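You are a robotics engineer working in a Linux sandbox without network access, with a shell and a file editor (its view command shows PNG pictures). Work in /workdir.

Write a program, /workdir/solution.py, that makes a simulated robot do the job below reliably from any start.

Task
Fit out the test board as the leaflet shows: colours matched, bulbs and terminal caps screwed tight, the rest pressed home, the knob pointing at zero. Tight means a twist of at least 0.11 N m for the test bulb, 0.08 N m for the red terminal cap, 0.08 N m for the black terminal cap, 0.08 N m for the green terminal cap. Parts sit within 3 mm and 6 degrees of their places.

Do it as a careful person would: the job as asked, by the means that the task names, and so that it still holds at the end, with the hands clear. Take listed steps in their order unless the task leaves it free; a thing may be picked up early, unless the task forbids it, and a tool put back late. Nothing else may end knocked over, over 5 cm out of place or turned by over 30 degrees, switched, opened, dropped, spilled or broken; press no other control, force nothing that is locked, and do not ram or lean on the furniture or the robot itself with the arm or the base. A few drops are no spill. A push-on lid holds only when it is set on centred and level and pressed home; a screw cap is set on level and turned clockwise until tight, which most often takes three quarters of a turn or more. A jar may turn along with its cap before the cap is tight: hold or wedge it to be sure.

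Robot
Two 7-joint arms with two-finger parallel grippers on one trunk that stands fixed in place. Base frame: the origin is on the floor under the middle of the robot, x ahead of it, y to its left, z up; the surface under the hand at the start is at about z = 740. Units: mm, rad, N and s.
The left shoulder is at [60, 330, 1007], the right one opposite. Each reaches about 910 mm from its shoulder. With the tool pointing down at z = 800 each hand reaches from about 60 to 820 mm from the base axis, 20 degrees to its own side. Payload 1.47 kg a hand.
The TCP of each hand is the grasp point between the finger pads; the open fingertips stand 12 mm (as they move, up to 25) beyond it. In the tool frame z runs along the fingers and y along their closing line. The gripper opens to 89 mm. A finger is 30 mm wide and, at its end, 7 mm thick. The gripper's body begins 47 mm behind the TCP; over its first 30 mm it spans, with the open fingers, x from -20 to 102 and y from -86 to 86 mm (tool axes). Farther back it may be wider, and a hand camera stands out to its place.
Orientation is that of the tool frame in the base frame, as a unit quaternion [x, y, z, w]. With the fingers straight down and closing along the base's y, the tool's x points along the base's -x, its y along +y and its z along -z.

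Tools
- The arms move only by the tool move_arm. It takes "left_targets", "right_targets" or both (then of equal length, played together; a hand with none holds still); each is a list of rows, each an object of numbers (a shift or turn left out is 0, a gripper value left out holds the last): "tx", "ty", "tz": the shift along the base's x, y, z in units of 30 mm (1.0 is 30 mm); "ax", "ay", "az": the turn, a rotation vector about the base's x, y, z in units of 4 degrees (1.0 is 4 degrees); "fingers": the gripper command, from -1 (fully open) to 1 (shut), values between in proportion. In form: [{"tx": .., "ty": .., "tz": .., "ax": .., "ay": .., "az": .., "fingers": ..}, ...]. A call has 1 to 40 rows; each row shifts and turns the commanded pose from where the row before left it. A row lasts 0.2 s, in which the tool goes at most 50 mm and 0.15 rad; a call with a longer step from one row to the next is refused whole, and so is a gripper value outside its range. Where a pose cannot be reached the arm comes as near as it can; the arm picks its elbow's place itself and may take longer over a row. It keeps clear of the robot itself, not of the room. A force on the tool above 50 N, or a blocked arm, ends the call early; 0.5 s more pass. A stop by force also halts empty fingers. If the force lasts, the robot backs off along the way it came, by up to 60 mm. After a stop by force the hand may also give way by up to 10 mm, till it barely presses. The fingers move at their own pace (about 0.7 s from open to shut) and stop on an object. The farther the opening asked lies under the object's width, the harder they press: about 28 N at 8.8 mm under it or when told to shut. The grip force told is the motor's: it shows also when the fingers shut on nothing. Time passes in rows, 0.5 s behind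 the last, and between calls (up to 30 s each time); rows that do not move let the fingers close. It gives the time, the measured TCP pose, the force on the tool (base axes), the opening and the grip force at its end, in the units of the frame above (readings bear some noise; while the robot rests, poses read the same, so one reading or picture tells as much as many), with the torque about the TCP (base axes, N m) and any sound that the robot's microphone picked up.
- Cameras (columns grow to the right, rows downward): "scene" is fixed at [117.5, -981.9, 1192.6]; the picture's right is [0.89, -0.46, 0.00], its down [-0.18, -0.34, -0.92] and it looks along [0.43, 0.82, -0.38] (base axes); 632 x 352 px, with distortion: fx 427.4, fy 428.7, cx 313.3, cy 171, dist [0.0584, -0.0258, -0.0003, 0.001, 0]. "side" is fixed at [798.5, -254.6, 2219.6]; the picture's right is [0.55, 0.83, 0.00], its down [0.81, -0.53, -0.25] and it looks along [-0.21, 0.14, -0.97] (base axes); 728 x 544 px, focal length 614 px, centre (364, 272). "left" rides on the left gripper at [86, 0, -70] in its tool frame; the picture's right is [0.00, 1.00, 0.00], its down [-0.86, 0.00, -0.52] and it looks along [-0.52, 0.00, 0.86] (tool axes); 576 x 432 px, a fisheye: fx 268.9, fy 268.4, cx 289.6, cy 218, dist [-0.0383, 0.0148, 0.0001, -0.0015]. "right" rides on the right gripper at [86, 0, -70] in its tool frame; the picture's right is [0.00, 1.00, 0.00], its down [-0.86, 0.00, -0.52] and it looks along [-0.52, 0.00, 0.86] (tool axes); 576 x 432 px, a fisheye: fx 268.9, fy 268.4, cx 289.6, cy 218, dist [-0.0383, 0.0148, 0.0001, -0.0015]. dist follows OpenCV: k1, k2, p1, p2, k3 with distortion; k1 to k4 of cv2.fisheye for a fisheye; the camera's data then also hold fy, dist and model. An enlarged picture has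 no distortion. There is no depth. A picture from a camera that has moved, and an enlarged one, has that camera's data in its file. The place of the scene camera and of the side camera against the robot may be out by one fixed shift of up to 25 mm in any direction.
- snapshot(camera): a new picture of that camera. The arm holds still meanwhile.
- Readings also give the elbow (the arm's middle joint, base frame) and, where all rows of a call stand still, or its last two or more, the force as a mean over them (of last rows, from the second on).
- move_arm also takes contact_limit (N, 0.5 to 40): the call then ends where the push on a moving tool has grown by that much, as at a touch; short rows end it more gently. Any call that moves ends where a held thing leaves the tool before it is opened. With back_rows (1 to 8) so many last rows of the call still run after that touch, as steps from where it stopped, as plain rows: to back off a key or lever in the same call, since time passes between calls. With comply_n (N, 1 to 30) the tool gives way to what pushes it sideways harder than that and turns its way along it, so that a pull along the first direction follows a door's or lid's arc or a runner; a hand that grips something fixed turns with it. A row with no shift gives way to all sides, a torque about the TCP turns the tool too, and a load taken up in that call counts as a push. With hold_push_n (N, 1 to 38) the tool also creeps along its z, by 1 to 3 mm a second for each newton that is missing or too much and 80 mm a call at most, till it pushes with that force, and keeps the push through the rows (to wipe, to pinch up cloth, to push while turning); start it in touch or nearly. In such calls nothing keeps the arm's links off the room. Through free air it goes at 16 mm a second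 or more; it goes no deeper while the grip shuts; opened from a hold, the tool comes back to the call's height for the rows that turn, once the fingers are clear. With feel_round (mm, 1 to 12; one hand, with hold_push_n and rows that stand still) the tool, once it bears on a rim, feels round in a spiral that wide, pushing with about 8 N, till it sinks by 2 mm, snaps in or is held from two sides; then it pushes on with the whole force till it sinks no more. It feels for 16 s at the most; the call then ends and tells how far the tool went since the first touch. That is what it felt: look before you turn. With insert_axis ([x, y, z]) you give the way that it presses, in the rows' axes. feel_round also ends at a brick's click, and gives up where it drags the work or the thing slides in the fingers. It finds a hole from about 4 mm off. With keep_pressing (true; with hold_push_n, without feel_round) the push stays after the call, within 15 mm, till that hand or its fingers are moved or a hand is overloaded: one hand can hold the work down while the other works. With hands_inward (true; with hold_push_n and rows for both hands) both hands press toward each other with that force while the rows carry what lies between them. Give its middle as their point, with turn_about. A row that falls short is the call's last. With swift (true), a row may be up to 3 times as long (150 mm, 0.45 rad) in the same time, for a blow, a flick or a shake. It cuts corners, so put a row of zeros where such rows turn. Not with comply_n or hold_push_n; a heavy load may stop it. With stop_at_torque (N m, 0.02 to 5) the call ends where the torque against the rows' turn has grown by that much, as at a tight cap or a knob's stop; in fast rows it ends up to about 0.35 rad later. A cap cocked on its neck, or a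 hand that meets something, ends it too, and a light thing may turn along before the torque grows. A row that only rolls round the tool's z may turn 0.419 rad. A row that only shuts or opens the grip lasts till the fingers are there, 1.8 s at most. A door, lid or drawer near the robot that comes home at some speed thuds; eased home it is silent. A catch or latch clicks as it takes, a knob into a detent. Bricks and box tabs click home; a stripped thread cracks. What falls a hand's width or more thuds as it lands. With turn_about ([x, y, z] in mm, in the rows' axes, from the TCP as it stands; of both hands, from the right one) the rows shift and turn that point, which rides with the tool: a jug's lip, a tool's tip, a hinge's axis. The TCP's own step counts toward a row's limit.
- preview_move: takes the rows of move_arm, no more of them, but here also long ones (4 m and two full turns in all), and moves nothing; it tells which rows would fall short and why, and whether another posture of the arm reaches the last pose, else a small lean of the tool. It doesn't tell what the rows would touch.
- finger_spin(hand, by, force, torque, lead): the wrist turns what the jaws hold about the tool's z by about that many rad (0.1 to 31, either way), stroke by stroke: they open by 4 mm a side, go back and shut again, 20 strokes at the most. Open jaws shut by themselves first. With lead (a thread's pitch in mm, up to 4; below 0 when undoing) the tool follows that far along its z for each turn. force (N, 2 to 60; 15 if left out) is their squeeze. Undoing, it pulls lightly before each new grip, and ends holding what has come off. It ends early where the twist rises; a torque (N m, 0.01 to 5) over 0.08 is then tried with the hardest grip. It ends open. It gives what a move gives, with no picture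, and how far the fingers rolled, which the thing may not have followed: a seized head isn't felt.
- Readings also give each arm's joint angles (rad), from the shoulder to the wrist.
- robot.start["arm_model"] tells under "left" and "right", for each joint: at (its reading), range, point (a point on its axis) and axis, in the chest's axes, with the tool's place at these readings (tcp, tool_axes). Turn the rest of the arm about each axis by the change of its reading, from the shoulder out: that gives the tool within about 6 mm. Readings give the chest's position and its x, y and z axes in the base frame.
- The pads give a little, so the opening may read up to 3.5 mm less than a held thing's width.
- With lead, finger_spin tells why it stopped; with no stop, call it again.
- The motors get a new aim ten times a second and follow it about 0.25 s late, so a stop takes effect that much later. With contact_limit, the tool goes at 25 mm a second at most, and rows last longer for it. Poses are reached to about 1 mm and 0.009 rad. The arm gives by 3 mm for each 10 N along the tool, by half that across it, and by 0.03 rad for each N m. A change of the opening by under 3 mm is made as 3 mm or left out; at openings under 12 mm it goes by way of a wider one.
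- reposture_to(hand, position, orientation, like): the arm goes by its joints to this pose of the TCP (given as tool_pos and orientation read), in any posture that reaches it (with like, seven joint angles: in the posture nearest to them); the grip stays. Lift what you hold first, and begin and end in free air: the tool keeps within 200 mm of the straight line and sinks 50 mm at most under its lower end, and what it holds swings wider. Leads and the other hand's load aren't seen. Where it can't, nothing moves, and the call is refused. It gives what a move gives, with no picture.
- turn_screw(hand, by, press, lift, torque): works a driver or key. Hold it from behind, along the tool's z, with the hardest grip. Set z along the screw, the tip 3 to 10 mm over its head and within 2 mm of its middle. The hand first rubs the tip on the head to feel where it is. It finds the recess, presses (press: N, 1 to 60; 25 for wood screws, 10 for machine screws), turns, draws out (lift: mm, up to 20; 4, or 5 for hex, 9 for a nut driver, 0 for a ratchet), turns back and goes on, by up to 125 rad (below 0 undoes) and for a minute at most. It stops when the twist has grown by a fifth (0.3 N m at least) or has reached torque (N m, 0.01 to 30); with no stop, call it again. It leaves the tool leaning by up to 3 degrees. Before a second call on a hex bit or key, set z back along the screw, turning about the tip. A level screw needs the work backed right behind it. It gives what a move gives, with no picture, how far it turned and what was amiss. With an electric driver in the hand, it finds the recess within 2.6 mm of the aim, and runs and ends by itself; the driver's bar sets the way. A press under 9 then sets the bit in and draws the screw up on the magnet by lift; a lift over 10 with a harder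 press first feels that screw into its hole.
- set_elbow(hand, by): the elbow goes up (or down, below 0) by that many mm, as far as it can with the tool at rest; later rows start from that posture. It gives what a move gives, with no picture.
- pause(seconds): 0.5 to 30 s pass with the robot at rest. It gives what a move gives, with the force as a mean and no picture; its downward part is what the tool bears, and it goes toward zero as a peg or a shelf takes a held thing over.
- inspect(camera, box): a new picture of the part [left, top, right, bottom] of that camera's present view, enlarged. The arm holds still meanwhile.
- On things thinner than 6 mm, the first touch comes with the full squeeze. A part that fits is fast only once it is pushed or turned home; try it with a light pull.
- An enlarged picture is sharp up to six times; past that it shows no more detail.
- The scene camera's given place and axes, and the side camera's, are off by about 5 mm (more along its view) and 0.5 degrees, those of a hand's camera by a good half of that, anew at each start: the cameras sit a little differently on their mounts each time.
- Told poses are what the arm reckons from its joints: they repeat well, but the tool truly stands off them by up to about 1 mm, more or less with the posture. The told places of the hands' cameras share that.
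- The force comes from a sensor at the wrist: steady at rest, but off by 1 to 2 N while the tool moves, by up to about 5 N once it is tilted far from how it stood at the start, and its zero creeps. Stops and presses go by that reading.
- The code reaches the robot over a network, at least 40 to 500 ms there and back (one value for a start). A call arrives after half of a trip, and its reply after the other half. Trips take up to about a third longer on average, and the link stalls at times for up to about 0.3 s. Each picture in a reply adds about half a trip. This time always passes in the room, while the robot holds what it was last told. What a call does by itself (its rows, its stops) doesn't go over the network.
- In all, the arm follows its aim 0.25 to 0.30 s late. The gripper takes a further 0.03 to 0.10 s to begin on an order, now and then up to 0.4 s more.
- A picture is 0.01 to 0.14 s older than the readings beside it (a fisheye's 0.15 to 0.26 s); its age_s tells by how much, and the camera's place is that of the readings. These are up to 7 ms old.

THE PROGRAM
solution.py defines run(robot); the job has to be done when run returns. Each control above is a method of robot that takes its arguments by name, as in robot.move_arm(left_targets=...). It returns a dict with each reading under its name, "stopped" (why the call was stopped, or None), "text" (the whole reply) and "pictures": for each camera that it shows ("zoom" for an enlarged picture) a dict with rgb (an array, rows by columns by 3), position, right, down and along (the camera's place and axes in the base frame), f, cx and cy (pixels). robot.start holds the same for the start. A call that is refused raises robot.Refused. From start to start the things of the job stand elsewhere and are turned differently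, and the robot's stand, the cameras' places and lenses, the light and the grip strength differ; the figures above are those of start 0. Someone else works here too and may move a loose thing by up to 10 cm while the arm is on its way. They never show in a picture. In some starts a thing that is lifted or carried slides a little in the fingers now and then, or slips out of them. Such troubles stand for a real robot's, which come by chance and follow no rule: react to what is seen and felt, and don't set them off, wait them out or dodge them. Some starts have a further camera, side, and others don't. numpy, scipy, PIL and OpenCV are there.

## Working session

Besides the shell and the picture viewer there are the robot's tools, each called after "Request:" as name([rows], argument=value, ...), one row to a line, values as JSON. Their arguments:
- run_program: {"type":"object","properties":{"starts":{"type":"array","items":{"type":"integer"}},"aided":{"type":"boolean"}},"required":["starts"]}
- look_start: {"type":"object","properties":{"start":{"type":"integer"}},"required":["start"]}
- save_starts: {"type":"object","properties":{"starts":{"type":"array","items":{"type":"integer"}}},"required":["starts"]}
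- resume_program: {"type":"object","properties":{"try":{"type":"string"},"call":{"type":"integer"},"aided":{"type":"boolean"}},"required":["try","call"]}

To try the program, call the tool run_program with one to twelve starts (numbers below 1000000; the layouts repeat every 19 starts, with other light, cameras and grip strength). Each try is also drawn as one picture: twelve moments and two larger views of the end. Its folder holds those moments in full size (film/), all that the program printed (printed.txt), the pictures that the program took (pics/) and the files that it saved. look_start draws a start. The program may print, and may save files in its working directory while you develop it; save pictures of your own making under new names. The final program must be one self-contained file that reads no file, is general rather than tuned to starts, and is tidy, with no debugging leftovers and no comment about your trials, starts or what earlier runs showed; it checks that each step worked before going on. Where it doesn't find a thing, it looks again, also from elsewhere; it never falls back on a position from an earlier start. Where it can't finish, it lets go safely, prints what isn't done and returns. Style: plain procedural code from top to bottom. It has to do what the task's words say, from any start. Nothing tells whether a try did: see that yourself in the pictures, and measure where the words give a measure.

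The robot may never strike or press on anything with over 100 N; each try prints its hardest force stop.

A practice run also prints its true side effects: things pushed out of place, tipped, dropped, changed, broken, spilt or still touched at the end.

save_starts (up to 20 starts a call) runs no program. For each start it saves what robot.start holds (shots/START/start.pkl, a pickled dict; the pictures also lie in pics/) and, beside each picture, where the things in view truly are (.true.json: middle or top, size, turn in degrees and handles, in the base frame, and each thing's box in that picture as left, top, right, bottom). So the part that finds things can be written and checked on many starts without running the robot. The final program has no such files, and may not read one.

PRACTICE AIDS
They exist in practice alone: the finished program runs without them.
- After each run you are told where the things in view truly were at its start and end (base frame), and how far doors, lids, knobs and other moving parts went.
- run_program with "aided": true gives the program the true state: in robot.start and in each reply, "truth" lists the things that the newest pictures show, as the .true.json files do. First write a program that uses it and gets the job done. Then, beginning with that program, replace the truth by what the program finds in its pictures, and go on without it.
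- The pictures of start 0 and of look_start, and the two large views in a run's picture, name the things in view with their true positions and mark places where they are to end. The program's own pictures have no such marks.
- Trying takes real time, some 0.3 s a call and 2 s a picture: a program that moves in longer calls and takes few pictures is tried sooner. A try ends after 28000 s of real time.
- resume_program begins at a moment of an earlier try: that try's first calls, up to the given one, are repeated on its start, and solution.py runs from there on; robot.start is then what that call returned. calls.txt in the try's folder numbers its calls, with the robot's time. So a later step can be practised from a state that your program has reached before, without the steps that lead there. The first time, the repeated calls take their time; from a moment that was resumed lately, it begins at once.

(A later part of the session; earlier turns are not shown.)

```bash
cd /workdir && cat dev/src/i_work.py
```

```text
# ---------------------------------------------------------------- keeping track of the parts

def missing_kinds():
    return [kind for kind in KINDS
            for _ in range(sum(k is kind for k, _ in STEPS) - sum(part.kind is kind for part in world.parts))]


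def forget(part):
    world.parts = [other for other in world.parts if other is not part]
    world.held = {hand: None if held is part else held for hand, held in world.held.items()}
    redraw()


def lose(part, spot, why):
    """Gives up what is known of a part; the surroundings of the spot will be looked at next."""
    forget(part)
    world.to_look_at.append(np.r_[spot[:2], world.table])
    raise Setback("the " + part.kind.name + " " + why)


def take_stock(views):
    """Brings the list of loose parts up to date with new views."""
    views = [view for view in views if view is not None]
    for part in loose_parts():
        showing = views_of([view for view in views if shows(view, middle(part), part.kind.radius)], middle(part), 0)
        if len(showing) > 1:
            place, fit = settle(part, showing)
            log("  stock", part.kind.name, middle(part), part.fit, fit, apart(place, part.pose))  #DBG
            if fit < 0.7 * min(part.fit, 1) or np.linalg.norm(apply(place, part.kind.middle) - middle(part)) > 5:
                forget(part)
    world.parts += detect(views, missing_kinds(), world.parts)
    redraw()


def look_round(spot, hands=HANDS):
    """Looks at a spot from three sides; again more aslant, where less gleams, if a part is still missing."""
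    for slant in (0.25, 0.75):
        take_stock([look(spot, 190, 330, slant * side - Z, hands) for side in (Y, -Y, -X)])
        if not missing_kinds():
            return


def survey_again():
    world.survey_due, views = False, survey()
    map_fixtures(views)
    take_stock(views)


# ---------------------------------------------------------------- picking up and laying down

def withdraw(hand, vector):
    """Moves a hand straight out of a tight spot. After a push the arm may need to be told twice."""
    goal = shift(vector) @ tool(hand)
    if straight(hand, goal, 15) is None and not close(tool(hand), goal, 4, 5):
        straight(hand, goal, 15)


def shuts_on(hand, width):
    return -4.5 < set_fingers(hand, 0) - width < 2.5


def take(hand, part, own, grip_pose, use):
    """Notes that a hand, meant to be at grip_pose, has shut on a part whose pose was own; the pads centre it."""
    off = apply(inverse(tool(hand)), grip_pose[:3, 3]) * [1, 0, 1]
    part.grip[hand] = shift(off) @ inverse(grip_pose) @ own
    part.pose, part.use, part.width = None, use, opening(hand)
    world.held[hand] = part
    redraw()


def check_held(hand):
    part = world.held[hand]
    if opening(hand) < min(part.width - 6, 5):
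        lose(part, tool(hand)[:3, 3], "slipped out of the fingers")


def along_pads(grip, measured, pivot, ball):
    """Of a measured change of grip, only what the pads allow: a slide, a swivel, and for a ball a tilt toward them."""
    slide = (apply(measured @ inverse(grip), pivot) - pivot) * [1, 0, 1]
    return small_move(np.r_[pivot + slide, np.degrees(twist(grip, measured)) * [ball, 1, 0]]) @ shift(-pivot) @ grip


def check_grip(hand, cameras):
    """Measures how a part sits in a hand with the cameras of these hands. One alone only tells of a clear slide."""
    part, place, both = world.held[hand], tool(hand), len(cameras) > 1
    kind, grip, ball = part.kind, part.grip[hand], part.kind is BULB and 40 < part.width < 50
    views = [photo(camera, apply(place @ grip, kind.middle), kind.radius + 12) for camera in cameras]
    check_held(hand)
    points, sights = apply(grip, kind.points), [(view, place) for view in views]
    pinched = points[(np.abs(points[:, 0]) < 15) & (points[:, 2] < tip(part.width))]
    pivot = apply(grip, BULB.waists[0] * Z) if ball else pinched.mean(0) if len(pinched) else tip(part.width) * Z
    downward = unit(-place[2, :3] * [1, 0, 1] + 0.01 * Z)
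    axes = frame(np.cross(Y, downward), downward, pivot * [1, 0, 1])
    measured, fit = refine(kind, grip, sights, axes, (2 if both else 0.4, 0.5, 2.5, 0.7, 3, 0.7))
    if fit < 0.9:
        wider = refine(kind, grip, sights, axes, (5 if both else 1, 0.5, 6, 1 + 7 * ball, 12, 1 + 7 * ball))
        measured, fit = wider if wider[1] > fit + 0.08 else (measured, fit)
    if not both:
        measured = along_pads(grip, measured, axes[:3, 3], ball)
    elif kind.family == "capacitor":
        measured = inverse(place) @ find_pins(kind, place @ measured, views, 7 if part.use == "axial" else np.inf)
    if kind.family in ("cap", "knob"):
        measured = inverse(place) @ find_bore(kind, place @ measured, views)
    change = apply(measured, kind.bottom * Z) - apply(grip, kind.bottom * Z)
    slid = np.linalg.norm(change) > 2 or measured[:3, 2] @ grip[:3, 2] < np.cos(np.radians(6))
    log("  grip", kind.name, hand, len(cameras), "fit", fit, "foot moved", change, "turned", np.degrees(twist(grip, measured)), "SLID" * bool(slid))  #DBG
    event("grip", kind=kind.name, views=[v.number for v in views], before=tool(hand) @ grip, pose=tool(hand) @ measured, fit=fit)  #DBG
    clear = fit > (0.42 if kind is BULB else 0.5)
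    if clear and (both or slid):
        part.grip[hand] = measured
    if both and not clear or part.grip[hand][:3, 2] @ grip[:3, 2] < 0:
        part.use = "carry"
        raise Setback("the " + kind.name + " is not held as it should be")
    if kind is KNOB and part.use == "axial":
        part.grip[hand] = inverse(place) @ aim_pointer(place @ part.grip[hand], views[0])


def recognise(part, view):
    """Checks in a close view that a part lies where it was, and corrects its pose."""
    place, fit = examine(part, [view])
    log("  hover", part.kind.name, "fit", part.fit, fit, "moved", apply(place, part.kind.middle) - middle(part), np.degrees(twist(part.pose, place)))  #DBG
    event("hover", kind=part.kind.name, views=[view.number], before=part.pose, pose=place, fit=fit)  #DBG
    if fit < 0.55:
        lose(part, middle(part), "is not where it was")
    part.pose = place


def on_its_pins(part):
    return part.kind.family == "capacitor" and part.pose[2, 2] > 0.7 and not on_board(part.pose[:3, 3])


def in_a_rack(part):
    return on_its_pins(part) and bool(world.racks) and part.pose[2, 3] > world.table + 13


def work_loose(hand, gap):
    """Rocks a gripped part under a pull, leaning it to and fro. Gives whether it comes free.

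    The fingers creep up the part, so they grip afresh now and then, too quickly for it to sink back.
    """
    unladen, ahead = force_on(hand)[2], tool(hand)[:3, 0]
    rocking = np.outer([1, 0, 0, -1, -1, 0, 0, 1] * 3, 12 * tool(hand)[:3, 1])
    for _ in range(6):
        if nudge(hand, 5 * Z, 5 * Z, *rocking) or nudge(hand, 14 * ahead, *rocking) or nudge(hand, 4 * Z - 10 * ahead):
            return False
        log("  rocked", tool(hand)[:3, 3], force_on(hand), tool(OTHER[hand])[:3, 3], force_on(OTHER[hand]))  #DBG
        if force_on(hand)[2] > unladen - 2:
            return True
        nudge(hand, *[-2 * Z - 0.8 * ahead] * 5)
        set_fingers(hand, gap)
        if nudge(hand, -4 * Z) or not shuts_on(hand, world.held[hand].width):
            return False
    return False


def pick_up(grasp, stuck=False):
    """Grips a part and lifts it. Gives whether it came; one that stays stuck is let go again."""
    part, hand, planned = grasp.part, grasp.hand, squared(grasp.part)
    log("PICK", part.kind.name, hand, grasp.use, middle(part), "cost", float(grasp.cost), "z", (planned @ grasp.tool)[:3, 2], "w", float(grasp.width), float(grasp.gap))  #DBG
    redraw()
    travel(hand, planned @ grasp.tool @ shift(-STANDOFF * Z), grasp.gap)
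    recognise(part, photo(hand, middle(part), part.kind.radius + 20))
    place = part.pose @ facing(part.kind, part.pose, planned[:3, 0]) @ grasp.tool
    redraw([part])
    room = finger_room(place, grasp.width)
    if not close(place, planned @ grasp.tool, *((1.5, 2.5) if room is None else (15, 15))):
        raise Setback("the " + part.kind.name + " has to be taken otherwise")
    gap = grasp.gap if room is None else room[1]
    if abs(gap - opening(hand)) > 2:
        set_fingers(hand, gap)
    unladen, own, spot, part.shown = force_on(hand)[2], part.pose, middle(part), False
    if approach(hand, place, place[:3, 2]) < 2.5 and shuts_on(hand, grasp.width):
        take(hand, part, own, place, grasp.use)
        if stuck and not work_loose(hand, gap):
            let_go(hand, gap, own)
            withdraw(hand, STANDOFF * Z)
            return False
        withdraw(hand, 60 * Z)
        check_held(hand)
        if force_on(hand)[2] > unladen - 6 and tool(hand)[2, 3] > place[2, 3] + 40:
            return True
        approach(hand, place, -Z)
    world.failed_grasps.append(place)
    set_fingers(hand, gap)
    withdraw(hand, -STANDOFF * place[:3, 2])
    lose(part, spot, "could not be picked up")


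def fresh_grasp(old):
    """The best grasp with which the same hand can pull at a part, after a new look at it."""
    look_round(middle(old.part), [old.hand])
    for part in filter(in_a_rack, loose_parts(old.part.kind)):
        redraw([part])
        grasp = pulling_grasp(old.hand, part)
        redraw()
        if grasp is not None:
            return grasp
    raise Setback("the " + old.part.kind.name + " has to be taken otherwise")


def bear_down(hand, force):
    """Lets a hand that is in touch bear down till it reads this force."""
    inward = unit((SHOULDER[hand] - tool(hand)[:3, 3]) * [1, 1, 0])
    for _ in range(10):
        missing = min(force - force_on(hand)[2], 7)
        if missing > 1.5:
            nudge(hand, missing * (GIVE_OUT * inward - GIVE_UP * Z))


def pull_out(grasp):
    """Picks up a part that sticks in a rack while the other hand holds the rack down."""
    grasp = fresh_grasp(grasp)
    name, hand, place = grasp.part.kind.name, OTHER[grasp.hand], steadying(grasp)
    log("HOLD", None if place is None else place[:3, 2:].T, middle(grasp.part))  #DBG
    if place is None:
        world.failed_grasps.append(squared(grasp.part) @ grasp.tool)
        raise Setback("the rack of the " + name + " cannot be held")
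    travel(hand, shift(STANDOFF * Z) @ place, 0)
    unladen = force_on(hand)[2]
    try:
        approach(hand, shift(-5 * Z) @ place, -Z, slowly=9)
        for _ in range(4):
            bear_down(hand, unladen + 31)
            if not close(tool(hand), place, 25, 10):
                break
            grasp = fresh_grasp(grasp)
            if pick_up(grasp, stuck=True):
                return
        raise Setback("the " + name + " did not come free")
    finally:
        withdraw(hand, (STANDOFF + 25) * Z)


def drag(grasp):
    """Presses lightly on a part with the shut fingertips and slides it over the table."""
    part, hand = grasp.part, grasp.hand
    log("DRAG", part.kind.name, hand, middle(part), grasp.way, grasp.place[:3, 2])  #DBG
    redraw()
    travel(hand, shift(STANDOFF * Z) @ grasp.place, 0)
    if 1 < approach(hand, shift(-5 * Z) @ grasp.place, -Z, limit=3, slowly=9) < 9:
        follow(hand, between(tool(hand), shift(grasp.way) @ tool(hand), 2.5), hold_push_n=4)
    withdraw(hand, STANDOFF * Z)
    lose(part, middle(part), "had to be dragged free")


def let_go(hand, gap, own):
    """Opens a hand; its part then has the given pose."""
    world.held[hand].pose, world.held[hand] = own, None
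    set_fingers(hand, gap)
    redraw()


def put_down(hand):
    """Lays a hand's part on the bare table, where it is easy to take again."""
    part = world.held[hand]
    check_grip(hand, [hand])
    holding = part.kind, hand, part.grip[hand], part.width, tool(hand)[:3, 3]
    steady = None if part.setbacks > 4 else better_place(*holding)
    own = any_place(*holding) if steady is None else steady
    log("PUT", part.kind.name, hand, own[:3, 3], "z", (own @ inverse(part.grip[hand]))[:3, 2])  #DBG
    travel(hand, shift(55 * Z) @ own @ inverse(part.grip[hand]))
    check_grip(hand, [hand])
    lowest = apply(tool(hand) @ part.grip[hand], part.kind.corners)[:, 2].min()
    place = shift((world.table - lowest - 2) * Z) @ tool(hand)
    # A part that has swivelled in the fingers touches early, but gives way at a second touch.
    down = any(approach(hand, place, -Z, limit=4, slowly=7) < 10 for _ in range(4))
    check_held(hand)
    if not down:
        withdraw(hand, 50 * Z)
        world.to_look_at.append(np.r_[apply(own, part.kind.middle)[:2], world.table])
        raise Setback("something is in the way of the " + part.kind.name)
    let_go(hand, part.width + 16, own)
    withdraw(hand, 20 * Z - 40 * place[:3, 2])
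    if steady is None:
        lose(part, middle(part), "had to be left to find its own rest")


# ---------------------------------------------------------------- from hand to hand

MEETING = np.array([430.0, 0, 915])


def presented(giver):
    """A held part's pose in its hand, rolled so that its x points where the hand that holds it sideways is."""
    part = world.held[giver]
    return part.grip[giver] @ facing(part.kind, part.grip[giver], -Z if part.use == "side" else X)


def receiving(giver):
    """The tool pose and opening with which the other hand takes a part, clear of the giver's fingers."""
    part, own = world.held[giver], presented(giver)
    pads = apply(inverse(own), pad_points(round(part.width)))
    taken = pads[np.abs(pads[:, 0]) < 18, 2]
    if part.use != "axial":
        tips = shift(taken.max(initial=part.kind.hold - 2.5) * Z + 2.5 * Z) @ FROM_ABOVE
    else:
        tips = shift(taken.min(initial=part.kind.shank + 2.5) * Z - 17.5 * Z) @ SIDEWAYS @ shift(4.4 * Z)
    grip, width = gripped(part.kind, tips)
    return tool(giver) @ own @ inverse(grip), width


def present(giver):
    """Brings both hands together, at right angles or face to face, and measures the grip with both cameras."""
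    use = world.held[giver].use
    across = SIDE[OTHER[giver] if use == "axial" else giver] * Y
    own = frame(X + Z, -across, MEETING + 45 * Z) if use == "foot" else frame(Z + across, Z - across, MEETING)
    travel(giver, own @ inverse(presented(giver)))
    check_held(giver)
    place, width = receiving(giver)
    travel(OTHER[giver], place @ shift(-80 * Z), max(width + 18, 40))
    check_grip(giver, [giver, OTHER[giver]])
    world.held[giver].shown = True


def hand_over(giver):
    """Passes a part from a hand that holds it by the shank to one that takes it from the top, or back."""
    part, taker = world.held[giver], OTHER[giver]
    log("PASS", part.kind.name, giver, part.use)  #DBG
    present(giver)
    place, width = receiving(giver)
    own, given_width = tool(giver) @ part.grip[giver], part.width
    if width < 8 or approach(taker, place, place[:3, 2]) > 2.5 or not shuts_on(taker, width):
        set_fingers(taker, width + 18)
        withdraw(taker, -80 * place[:3, 2])
        raise Setback("the " + part.kind.name + " could not be passed on")
    take(taker, part, own, place, "side" if part.use == "axial" else "axial")
    let_go(giver, given_width + 20, None)
    withdraw(giver, -70 * tool(giver)[:3, 2])
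    check_grip(taker, [taker, giver])


# ---------------------------------------------------------------- setting parts in

PITCH = {"bulb": 3.6, "cap": 1.0}
TWIST = {"bulb": 0.15, "cap": 0.12}
LEAST_ROLL = 12.0  # rad; a thread that gets tight sooner is cocked
HEIGHT_DOUBT = 4.0  # by which a height felt with an arm may be out
PUSH = {"fuse": 24, "capacitor": 24, "link": 12, "knob": 8, "lens": 6, "bulb": 5, "cap": 5}  # with the part in the grip
GIVE_UP, GIVE_OUT = 0.85, 0.27  # mm by which an arm gives for each newton that it bears


def height_over(hand, seat):
    return (tool(hand) @ world.held[hand].grip[hand] - seat)[2, 3]


def force_on(hand):
    return np.array(world.readings[hand + "_ft_force"])


def nudge(hand, *vectors, **options):
    """Shifts a hand's aim by one step after the other. Returns why it was stopped, or None."""
    rows = [dict(zip(("tx", "ty", "tz"), (vector / 30).tolist())) for vector in vectors]
    return call("move_arm", **{hand + "_targets": rows + [{}, {}]}, **options)["stopped"]


def snapped():
    """Whether something has snapped in, and has not popped out again."""
    return [sound for sound in world.sounds if sound in ("snap", "pop")][-1:] == ["snap"]


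def sink(hand, goal, force, pinned=False):
    """Pushes a hand down step by step till it is as low as a point, bears with this force or something snaps.

    The hand keeps over the point till it first bears, and from then on gives way sideways, unless it is pinned.
    """
    zero, aim = force_on(hand), tool(hand)[:3, 3]
    inward = unit((SHOULDER[hand] - goal) * [1, 1, 0])
    push, lean, guided, world.sounds = 0 * Z, 0.0, False, []
    for _ in range(24):
        bearing, miss = pinned or push[2] > 1.5, goal - tool(hand)[:3, 3]
        guided = not pinned and (guided or bearing)
        stride = min(4 if bearing else 2.5, GIVE_UP * (force + 2 - push[2]))
        more_lean = bearing * GIVE_OUT * (push[2] + stride / GIVE_UP) - lean
        aside = more_lean * inward + (0.2 * push * bearing + 0.7 * miss * (not guided)) * [1, 1, 0]
        if nudge(hand, aside - stride * Z) if push[2] < 26 else nudge(hand, aside, hold_push_n=min(push[2] + 8, 38)):
            return  # stopped, and so eased already
        aim, lean, push = aim + aside - stride * Z, lean + more_lean, force_on(hand) - zero
        log("     sink", float(stride), tool(hand)[:3, 3] - goal, "F", push, world.sounds)  #DBG
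        if push[2] > force or tool(hand)[2, 3] < goal[2] or snapped():
            break
    nudge(hand, np.clip(tool(hand)[:3, 3] - aim, -15, 42))
    log("     eased", tool(hand)[:3, 3] - goal, "F", force_on(hand) - zero, world.sounds)  #DBG


def lead_in(hand, seat):
    """Sets a held part into its seat, feeling for the way if it must. Gives whether it sits there."""
    part = world.held[hand]
    kind, place = part.kind, seat @ inverse(part.grip[hand])
    well_in = kind.rim - (4 if kind.family in PITCH else 2.5)
    if approach(hand, shift((kind.rim + 3) * Z) @ place, -Z) > 5:
        return False
    log("  over", (tool(hand) - place)[:3, 3])  #DBG
    sink(hand, place[:3, 3] - 2.5 * Z, min(PUSH[kind.family], 12))
    if not snapped() and height_over(hand, seat) > (kind.rim - 1 if kind.family == "capacitor" else well_in):
        nudge(hand, 0 * Z, hold_push_n=10, feel_round=3 if kind.small or part.setbacks else 2, insert_axis=[0, 0, -1])
        log("  felt", (tool(hand) - place)[:3, 3], world.sounds)  #DBG
    if not snapped() and PUSH[kind.family] > 12 and height_over(hand, seat) < kind.rim - 0.6:
        sink(hand, np.r_[tool(hand)[:2, 3], place[2, 3] - 2.5], PUSH[kind.family])
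    if snapped():
        return True
    check_grip(hand, [hand])
    height, own = height_over(hand, seat), tool(hand) @ part.grip[hand]
    log("  sits", float(height), apart(tool(hand) @ part.grip[hand], shift(height * Z) @ seat))  #DBG
    return height < well_in and close(own, shift(height * Z) @ seat, 4.5, 4 if kind is KNOB else 8)


def touch_top(hand, kind, seat):
    """Feels for a part's top with the shut fingertips. Gives by how much it stands higher than when it is home."""
    on_top = frame(tool(hand)[:3, 0], -Z, seat[:3, 3] + (kind.top + tip(0) + 0.4) * Z)
    straight(hand, shift((kind.rim + 6) * Z) @ on_top, 15)
    set_fingers(hand, 0)
    approach(hand, shift(-7 * Z) @ on_top, -Z, limit=4, slowly=kind.rim + 8)
    log("  touch at", float((tool(hand) - on_top)[2, 3]), world.sounds)  #DBG
    return (tool(hand) - on_top)[2, 3]


def press_home(hand, kind, seat):
    """Presses a part home unless it has snapped in already. Gives whether it is fast, and its height."""
    height = touch_top(hand, kind, seat)
    home = tool(hand)[:3, 3] - height * Z
    if not snapped() and height > -HEIGHT_DOUBT:
        sink(hand, home - HEIGHT_DOUBT * Z, 37.2, pinned=True)
        height = tool(hand)[2, 3] - home[2]
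        if snapped() and height > HEIGHT_DOUBT:
            height = touch_top(hand, kind, seat)
    return snapped(), height


def screw_tight(hand, kind, seat):
    """Screws a part down, and off again if it seems cocked. Gives whether it is tight, and its height."""
    gap, pitch, rolled, tight = opening(hand), PITCH[kind.family], 0.0, False
    for _ in range(6):
        if not tight and rolled < 40:
            text = call("finger_spin", hand=hand, by=22, force=15, torque=TWIST[kind.family], lead=pitch)["text"]
            rolled += sum(map(float, re.findall(r"fingers rolled: (-?[\d.]+)", text)))
            tight = "rose to the torque" in text
    fast = tight and rolled > LEAST_ROLL
    if not fast:
        call("finger_spin", hand=hand, by=-min(rolled + 4, 25), force=15, torque=0.3, lead=-pitch)
        set_fingers(hand, gap)
    return fast, touch_top(hand, kind, seat)


def turn_to_zero(hand, seat):
    """Turns the knob till its pointer is seen to stand at zero. Gives whether it does."""
    for _ in range(8):
        set_fingers(hand, 50)
        error = twist(aim_pointer(seat, photo(hand, apply(seat, KNOB.middle), KNOB.radius + 12)), seat)[2]
        log("  pointer off", float(np.degrees(error)))  #DBG
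        if abs(error) < np.radians(3.5):
            return True
        place = frame(tool(hand)[:3, 0], -Z, apply(seat, (KNOB.hold + tip(32)) * Z))
        approach(hand, place, -Z)
        set_fingers(hand, 0)
        follow(hand, between(tool(hand), tool(hand) @ turn(Z, -np.degrees(error)), 5), stop_at_torque=0.2)
        set_fingers(hand, 50)
        withdraw(hand, 50 * Z)
    return False


def set_in(hand):
    """Brings a part held from the top to its seat and makes it fast there."""
    part = world.held[hand]
    kind = part.kind
    way = seating(kind, hand, part.grip[hand], part.width)
    if way is None:
        part.setbacks += 2
        raise Setback("the " + kind.name + " cannot be set in as it is held")
    seat = way[1]
    log("SET", kind.name, hand, seat[:3, 3], "cost", float(way[0]))  #DBG
    rest(OTHER[hand])
    travel(hand, shift(45 * Z) @ seat @ inverse(part.grip[hand]))
    check_grip(hand, [hand])
    room = finger_room(seat @ inverse(part.grip[hand]), part.width)
    gap = part.width + 8 if room is None else room[1]
    if not lead_in(hand, seat):
        withdraw(hand, 45 * Z)
        part.shown = False
        raise Setback("the " + kind.name + " did not go in")
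    on_axis = frame(tool(hand)[:3, 0], -Z, [*(tool(hand) @ part.grip[hand])[:2, 3], tool(hand)[2, 3]])
    let_go(hand, gap, seat)
    if kind.family in PITCH:
        straight(hand, on_axis, 3)
    fast, height = (screw_tight if kind.family in PITCH else press_home)(hand, kind, seat)
    withdraw(hand, 40 * Z)
    if height < -HEIGHT_DOUBT:
        lose(part, seat[:3, 3], "is not in its seat")
    part.done = fast and height < HEIGHT_DOUBT
    if not part.done:
        part.pose = shift(height * Z) @ seat
        part.setbacks += 1
        raise Setback("the " + kind.name + " is not fast in its seat")
    if kind is KNOB and not turn_to_zero(hand, seat):
        world.not_done.append("the knob's pointer")
    set_fingers(hand, 60)  #DBG
    view = photo(hand, middle(part), part.kind.radius + 15)  #DBG
    place, fit = refine(part.kind, seat, [(view, np.eye(4))], seat, (0.5, 0.5, 3, 1, 1, 2))  #DBG
    place = aim_pointer(place, view) if part.kind is KNOB else place  #DBG
    log("  seated", part.kind.name, fit, (place - seat)[:3, 3], np.degrees(twist(seat, place)))  #DBG
    event("seated", kind=part.kind.name, views=[view.number], before=seat, pose=place, fit=fit)  #DBG


# ---------------------------------------------------------------- the job

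def holding_hand():
    return next((hand for hand in HANDS if world.held[hand] is not None), None)


def fetch(kind):
    """Picks up a part of this kind, or clears the way for that."""
    grasp = choose_grasp(kind)
    if grasp is None:
        part = loose_parts(kind)[0]
        lose(part, middle(part), "cannot be reached")
    if in_a_rack(grasp.part):
        pull_out(grasp)
    elif grasp.use == "drag":
        drag(grasp)
    else:
        pick_up(grasp)


def advance(kind):
    """Takes the next step toward having a part of this kind in its seat. Gives whether it is there."""
    hand = holding_hand()
    if hand is not None:
        part = world.held[hand]
        check_held(hand)
        unwanted = part.kind is not kind or part.use == "carry" or part.setbacks > 2
        if unwanted and (part.use != "axial" or part.kind.small or part.setbacks > 4):
            put_down(hand)
            part.setbacks = 0
        elif unwanted or part.use != "axial":
            hand_over(hand)
        elif not part.shown and (part.kind.family == "capacitor" or part.setbacks > 0):
            present(hand)
        else:
            set_in(hand)
            return True
    elif world.to_look_at:
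        look_round(world.to_look_at.pop())
    elif world.survey_due or not loose_parts(kind):
        survey_again()
    else:
        fetch(kind)
    return False


def make_safe():
    """Takes the next step toward laying down any capacitor that stands on its pins, where it may topple
    or work a rack out of place. Gives whether none stands."""
    standing = list(filter(on_its_pins, loose_parts()))
    if holding_hand() or world.to_look_at:
        return advance(None)
    if standing:
        world.survey_due = True
        fetch(standing[0].kind)
    return not standing


def persist(step, *arguments):
    """Takes steps toward an aim until it is reached or too much has gone wrong. Gives whether it is reached."""
    setbacks, last_survey = 0, world.surveys + 4
    for _ in range(80):
        try:
            if step(*arguments):
                return True
        except (Setback, ValueError) as setback:  # the second comes of a picture that offers nothing to fit
            print("Setback:", setback)
            log("SETBACK", setback, "" if isinstance(setback, Setback) else traceback.format_exc())  #DBG
            setbacks += 1
            world.survey_due |= setbacks % 4 == 0
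            if holding_hand():
                world.held[holding_hand()].setbacks += 1
        if setbacks > 14 or world.surveys >= last_survey:
            break
    return False


def hands_clear():
    """Lays down whatever is still held and takes both hands away from the table."""
    for hand in HANDS * 3:
        try:
            if world.held[hand] is not None:
                put_down(hand)
            rest(hand)
        except Setback as setback:
            print("Setback:", setback)
            if world.held[hand] is not None:
                world.held[hand].setbacks = 9


def run(robot):
    begin(robot)
    try:
        take_stock(get_bearings())
    except (Setback, ValueError) as setback:
        print("Nothing is done:", setback)
        return
    world.survey_due = bool(missing_kinds())
    persist(make_safe)
    while world.steps:
        if not persist(advance, world.steps[0][0]):
            world.not_done.append(world.steps[0][0].name)
        world.steps.pop(0)
    hands_clear()
    print("Not done: " + ", ".join(world.not_done) if world.not_done else "The board is fitted out.")
```

```bash
cd /workdir && cat dev/src/h_plan.py && cat /tmp/t312.py
```

```text
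# ---------------------------------------------------------------- choosing grasps and places
# A grasp's use is "axial" (from the top, ready to set the part in), "side" or "foot" (by the shank, across or along
# it, ready to pass it on) or "carry" (anyhow, only to lay it elsewhere). A grip is a part's pose in the tool frame.

STANDOFF = 65.0
SURE_DEPTH = 2.5  # a grasp must still hold if the fingers stop this much too early
SIDEWAYS = frame(-Z, -X)
FROM_ABOVE = frame(X, -Z)
LENGTHWISE = frame(Y, -X)
FINGER_ROOM = ((18, 4, 0), (12, 2, 3), (14, 0, 6), (7, 2, 9), (5, 0, 16))  # spare opening, margin, cost


def gripped(kind, tips):
    """The grip and the opening when the middle of the fingertips has this pose in the part's frame."""
    x, y, z = apply(inverse(tips), kind.points).T
    y = y[(np.abs(x) < 15) & (z < 0) & (z > -40)]
    y = y if len(y) > 2 else np.zeros(1)
    return inverse(tips @ shift([0, (y.max() + y.min()) / 2, -tip(np.ptp(y))])), np.ptp(y)


def facing(kind, place, direction):
    """The roll about a part's axis, as far as its shape is the same, that turns its x toward a direction."""
    x, y, _ = direction @ place[:3, :3]
    degrees = np.degrees(np.arctan2(y, x))
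    return turn(Z, degrees if kind.round else 180 * round(degrees / 180))


def squared(part):
    """A part's pose with x up if it lies, and ahead if it stands."""
    return part.pose @ facing(part.kind, part.pose, Z if abs(part.pose[2, 2]) < 0.9 else X)


def attitudes(kind, use):
    """Orientations of the tool in a part's frame, each with a cost."""
    rolls = [turn(Z, roll) for roll in range(0, 360, 12 if kind.round else 180 if use in ("side", "foot") else 90)]
    if use == "axial":
        return [(0, roll @ FROM_ABOVE) for roll in rolls]
    if use == "foot":
        return [(8, roll) for roll in rolls]
    if use == "side":
        return [(6 + abs(pitch) / 2, roll @ SIDEWAYS @ turn(Y, pitch)) for roll in rolls for pitch in (0, -10, 10)]
    leans = {"fuse": (0, -12, 12), "lens": ()}.get(kind.family, (0,))
    return ([(0, roll @ SIDEWAYS @ turn(Y, pitch)) for roll in rolls for pitch in range(0, 360, 12)]
            + [((20 if kind is BULB else 8) + abs(lean) / 2, turn(Z, roll) @ LENGTHWISE @ turn(Z, flip) @ turn(X, lean))
               for roll, flip, lean in product(range(0, 360, 12), (0, 180), leans)])


def footholds(kind, use, attitude):
    """Poses of the fingertips in a part's frame, each with a cost, the cheapest first."""
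    if use == "axial":
        return [(rise, shift((kind.hold + rise) * Z) @ attitude) for rise in (0, 2.5, 5)]
    if use == "foot":
        return [(0, shift(kind.shank * Z) @ attitude)]
    levels = [kind.shank - 15] if use == "side" else kind.waists
    centred = use == "side" or kind is LINK and abs(attitude[2, 1]) > 0.9  # a pad must bear on both pins or on none
    spots = product(enumerate(levels), (0,) if centred else (0, -7, 7, -11.5, 11.5), (9, 6.5, 4.4, 3))
    return sorted(((2 * k + abs(across) / 3 + 12 / depth, shift(height * Z) @ attitude @ shift([across, 0, depth]))
                   for (k, height), across, depth in spots), key=lambda foothold: foothold[0])


def finger_room(place, width):
    """The cost and the opening with which the fingers can come to a pose and shut there, or None."""
    shut = apply(place, pad_points(round(width))) - 1.2 * Z
    if free(shut, 0):
        for spare, margin, cost in FINGER_ROOM:
            if free(shut, margin) and free(apply(place, hand_points(round(width + spare))) - 1.2 * Z, margin):
                return cost, min(width + spare, OPEN)
    return None


def effort(hand, place, back=STANDOFF):
    """How hard it is for an arm to work at a pose, and to come from above or behind it; None if it cannot."""
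    q = posture(hand, place)
    if q is None or not fits(hand, place, q, PALM_POINTS, 4):
        return None
    for stop in (place, shift(back * Z) @ place, place @ shift(-back * Z)):
        there = posture(hand, stop, q)
        if (there is None or strain(there) > 2.1 or np.abs(there[:, None] - JOINT_RANGE).min() < 0.08
                or gap_between_arms(limb(hand, stop, there, PALM_POINTS), RESTING_LIMB[OTHER[hand]]) < 50):
            return None
    return 4 * strain(q) + 2 * max(1.3 - q[3], 0) + 20 * max(q[3] - 2.5, 0) + 0.2 * abs(q[6])


def grasps(hand, part, use):
    """Yields the grasps of one use with which a hand can take a part, the more upright ones first."""
    own, options = squared(part), []
    for cost, attitude in attitudes(part.kind, use):
        _, closing, along = (own @ attitude)[2, :3]
        tilt, skew = np.degrees(np.arccos(np.clip(-along, -1, 1))), np.degrees(np.arcsin(min(abs(closing), 1)))
        if tilt < 62 and skew < 36:
            options.append((cost + tilt / 4 + skew / 3, attitude))
    for cost, attitude in sorted(options, key=lambda option: option[0]):
        if posture(hand, pose((own @ attitude)[:3, :3], middle(part)) @ shift(-25 * Z)) is None:
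            continue
        best = None
        for extra, tips in footholds(part.kind, use, attitude):
            cheaper = best is None or cost + extra < best.cost
            if cheaper and apply(own @ tips, [15 * X, -15 * X])[:, 2].min() > world.table + 1.2:
                grip, width = gripped(part.kind, tips)
                tried = any(close(own @ inverse(grip), failed, 8, 15) for failed in world.failed_grasps)
                room = None if tried or width < 8 else finger_room(own @ inverse(grip), width)
                if (room is not None and (best is None or cost + extra + room[0] < best.cost)
                        and gripped(part.kind, tips @ shift(-SURE_DEPTH * Z))[1] > width - 1.5):
                    best = SimpleNamespace(part=part, hand=hand, use=use, tool=inverse(grip), width=width,
                                           gap=room[1], cost=cost + extra + room[0])
        if best is not None:
            work = effort(hand, own @ best.tool)
            if work is not None:
                best.cost += work
                yield best


def grip_of(grasp):
    return inverse(squared(grasp.part) @ grasp.tool) @ grasp.part.pose


def next_seat(kind):
    return world.board @ next(seat for step_kind, seat in world.steps + STEPS if step_kind is kind)


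def seating(kind, hand, grip, width):
    """The cost and the part's pose for the easiest way to bring a part so gripped to its seat, or None."""
    options = []
    for roll in range(0, 360, {"knob": 360, "bulb": 30, "lens": 30, "cap": 30}.get(kind.family, 180)):
        seat = next_seat(kind) @ turn(Z, roll)
        place = seat @ inverse(grip)
        room, work = finger_room(place, width), effort(hand, place, 48)
        if room is not None and work is not None:
            options.append((room[0] + work, seat))
    return min(options, key=lambda option: option[0], default=None)


def setting_hands(kind):
    """The hands that can set a part in once it has been passed to them, with the cost."""
    grip, width = gripped(kind, shift(max(kind.shank + 2.5, kind.hold) * Z) @ FROM_ABOVE)
    ways = {hand: seating(kind, hand, grip, width) for hand in HANDS}
    return {hand: way[0] for hand, way in ways.items() if way is not None}


def direct_grasp(part, setters):
    """The best grasp that brings a part to its seat without laying it down again, or None."""
    options = []
    for hand, cost in setters.items():
        options += [(cost + grasp.cost, grasp) for use in ("side", "foot")
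                    for grasp in islice(grasps(OTHER[hand], part, use), 3)]
        for grasp in islice(grasps(hand, part, "axial"), 30):
            way = seating(part.kind, hand, grip_of(grasp), grasp.width)
            if way is not None:
                options.append((way[0] + grasp.cost, grasp))
    return min(options, key=lambda option: option[0], default=(0, None))[1]


def clearings(kind, near):
    """Bare spots on the table, the roomy ones that both arms reach first."""
    bare = (world.heights[0] < world.table + 0.5) & footprint(world.table_top)
    room = CELL * cv2.distanceTransform(np.uint8(bare), cv2.DIST_L2, 5)[::7, ::7].ravel()
    spots = MAP_CORNER + CELL * np.indices(MAP_SHAPE)[:, ::7, ::7].reshape(2, -1).T
    reach = np.max([np.linalg.norm(spots - SHOULDER[hand][:2], axis=1) for hand in HANDS], axis=0)
    edge = spots[:, 0] - world.table_top[:, 0].min()
    cost = (np.maximum(kind.radius + 25 - room, 0) + np.maximum(reach - 620, 0) / 4 + np.maximum(65 - edge, 0) / 2
            + np.linalg.norm(spots - near[:2], axis=1) / 100)
    for doubtful in world.to_look_at:
        room[np.linalg.norm(spots - doubtful[:2], axis=1) < 70] = 0
    chosen = []
    for k in np.argsort(cost + 1000 * (room < 0.6 * kind.radius + 12))[:600]:
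        if all(np.linalg.norm(spots[k] - spot) > 25 for spot in chosen):
            chosen.append(spots[k])
    return chosen[:40]


def better_place(kind, hand, grip, width, near):
    """A pose on the bare table where a hand can lay a part so gripped and from where it can go to its seat."""
    setters, best = setting_hands(kind), None
    toward_wrist = facing(kind, grip, -Z)
    ways = [turn(Y, tilt) @ turn(Z, 180) @ inverse(toward_wrist) for tilt in kind.rests]
    for count, spot in enumerate(clearings(kind, near)):
        if best is not None and best[0] < 12 + 2 * count:
            break
        for attitude, yaw in product(ways, range(0, 360, 30)):
            rest_pose = laid(kind, turn(Z, yaw) @ attitude, spot, world.table)
            place = rest_pose @ inverse(grip)
            if place[2, 2] > -0.4 or not free(apply(rest_pose, kind.points[::3]) + 0.5 * Z, 8):
                continue
            room = finger_room(shift(0.5 * Z) @ place, width)
            work = None if room is None else effort(hand, place)
            onward = None if work is None else direct_grasp(SimpleNamespace(kind=kind, pose=rest_pose), setters)
            if onward is not None and (best is None or count + room[0] + work + onward.cost < best[0]):
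                best = count + room[0] + work + onward.cost, rest_pose
    return None if best is None else best[1]


def any_place(kind, hand, grip, width, near):
    """A pose on the bare table where a hand can leave a part so gripped, leaning toward one of its rests."""
    def fall(lean):
        (x, y, z), rests = (FROM_ABOVE @ lean @ grip)[2, :3], np.radians(kind.rests)
        nearness = np.hypot(x, y * kind.round) * np.sin(rests) + z * np.cos(rests)
        return np.arccos(min(nearness.max(), 1)) + 0.3 * np.linalg.norm(twist(np.eye(4), lean))

    leans = [turn(axis, tilt) for axis in (Y, X) for tilt in range(-60, 61, 15)]
    for lean, spot in product(sorted(leans, key=fall), clearings(kind, near)):
        own = laid(kind, frame([*(spot - SHOULDER[hand][:2]), 0], -Z) @ lean @ grip, spot, world.table)
        place = own @ inverse(grip)
        if (lean[2, 2] > 0.99 or finger_room(shift(0.5 * Z) @ place, width)) and effort(hand, place) is not None:
            return own
    raise Setback("there is no place to lay the " + kind.name)


def carrying_grasp(part):
    """The best grasp with which a part can be moved to a better place, or else to any place; or None."""
    options = [grasp for hand in HANDS for grasp in islice(grasps(hand, part, "carry"), 12)]
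    options = sorted(options, key=lambda grasp: grasp.cost)[:8]
    for grasp in options:
        if better_place(part.kind, grasp.hand, grip_of(grasp), grasp.width, middle(part)) is not None:
            return grasp
        grasp.cost += 100
    return options[0] if options else None


def loose_parts(kind=None):
    return [part for part in world.parts
            if part.pose is not None and not part.done and (kind is None or part.kind is kind)]


def best_grasp(part, setters):
    """The best grasp of a part: one that leads straight to its seat, unless moving it first is much easier."""
    direct = direct_grasp(part, setters)
    carrying = carrying_grasp(part) if direct is None or direct.cost > 20 else None
    if carrying is not None:
        carrying.cost += 18
    return min(filter(None, (direct, carrying)), key=lambda grasp: grasp.cost, default=None)


def pressing(spot, tilts=(0, 15, -15, 30, -30, 45, -45)):
    """Tool poses in which the shut fingertips bear on a spot."""
    for tilt, yaw in product(tilts, range(0, 360, 30)):
        yield frame(heading(yaw), -Z, spot) @ turn(Y, tilt) @ shift([15 * np.sign(tilt), 0, -tip(0)])


def rack_under(part):
    """The middle of the top of the rack that is nearest to a part."""
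    return min((rack[1::2].mean(0) for rack in world.racks), key=lambda top: np.linalg.norm(top - middle(part)))


def pulling_grasp(hand, part):
    """The best grasp of a part that stands on a rack, with the camera turned away from the rack's middle; or None."""
    away = unit(middle(part) - rack_under(part))
    return min(grasps(hand, part, "axial"), default=None,
               key=lambda grasp: grasp.cost - 100 * (squared(part) @ grasp.tool)[:3, 0] @ away)


def steadying(grasp):
    """How the other hand can hold down the rack on which a part stands while this grasp takes it; or None."""
    hand, rack, taking = OTHER[grasp.hand], rack_under(grasp.part), squared(grasp.part) @ grasp.tool
    taker = [limb(grasp.hand, stop, posture(grasp.hand, taking), hand_points(round(grasp.gap)))
             for stop in (taking, shift(STANDOFF * Z) @ taking)]
    for share in (0.3, 0.2, 0.1, 0):  # the nearer to the part, the less the rack can tip
        for place in pressing(rack + share * (middle(grasp.part) - rack) * [1, 1, 0], (30, 45, 53)):
            if finger_room(shift(3 * Z) @ place, 0) and effort(hand, place) is not None:
                holder = limb(hand, place, posture(hand, place), hand_points(0))
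                if all(gap_between_arms(holder, other) > 45 for other in taker):
                    return place
    return None


def dragging(part, setters):
    """How the shut fingertips, pressed on a part's top, can drag it to where it can be gripped; or None."""
    points = apply(part.pose, part.kind.points)
    crest = points[points[:, 2] > points[:, 2].max() - 1].mean(0)
    core, on_table = 0.8 * points + 0.2 * middle(part), footprint(world.table_top)
    ways = [distance * heading(bearing) for distance in (25, 50, 75, 100) for bearing in range(0, 360, 20)]
    rolls = part.kind.round and not part.kind.small
    ways.sort(key=lambda way: np.linalg.norm(way) + rolls * np.linalg.norm(np.cross(way, part.pose[:3, 2])))
    for way in ways:
        if (all(free(core + share * way, 0) for share in (0.25, 0.5, 0.75)) and free(points + way + Z, 0)
                and on_table[cells(points + way + 25 * unit(way))].all()
                and best_grasp(SimpleNamespace(kind=part.kind, pose=shift(way) @ part.pose), setters)):
            for place, hand in product(pressing(crest), HANDS):
                if all(finger_room(stop, 0) and effort(hand, stop) is not None for stop in (place, shift(way) @ place)):
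                    return SimpleNamespace(part=part, hand=hand, use="drag", place=place, way=way)
    return None


def on_its_seat(part):
    return np.linalg.norm((part.pose - next_seat(part.kind))[:2, 3]) < 6


def choose_grasp(kind):
    """The grasp with which to go on: of a part of this kind if at all possible, else of one that is in its way.

    Failing that, or after several missed grips, a way to drag the part free.
    """
    wanted, options = list(filter(on_its_seat, loose_parts(kind))) or loose_parts(kind), []
    redraw(wanted)
    setters = setting_hands(kind)
    for part in wanted:
        redraw([part])
        missed = sum(np.linalg.norm(failed[:3, 3] - middle(part)) < 60 for failed in world.failed_grasps)
        options.append(best_grasp(part, setters) if missed < 3 else None)
    if any(options):
        return min(filter(None, options), key=lambda grasp: grasp.cost)
    for part, neighbour in product(wanted, loose_parts()):
        if neighbour is not part and np.linalg.norm(middle(part) - middle(neighbour)) < 90:
            redraw([part, neighbour])
            if best_grasp(part, setters):
                redraw([neighbour])
                grasp = carrying_grasp(neighbour)
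                if grasp is not None:
                    return grasp
    world.failed_grasps.clear()
    for part in wanted:
        redraw([part])
        grasp = dragging(part, setters)
        if grasp is not None:
            return grasp
    return None
import sys; sys.path.insert(0,'/workdir/dev')
from raw import *
run='runs/041_start312'; V=rawscene(run); S.DBG.file=sys.stdout
print(W.table_top)
W.parts=seated(11); S.redraw()
L=[rawview(run,c) for c in (643,645,647)]; print([v.hand for v in L])
P=S.detect(L,[S.LINK],W.parts); W.parts+=P; p=P[0]; print(p.pose)
mont([draw(v,S.LINK,p.pose,400) for v in L],3,'/workdir/pics/a.png')
S.redraw([p]); st=S.setting_hands(S.LINK); print(st)
for h in S.HANDS:
    for use in ('axial','side','foot','carry'):
        G=list(S.islice(S.grasps(h,p,use),12)); print(h,use,[(round(g.cost),round(g.width)) for g in G])
print(S.choose_grasp(S.LINK))
```

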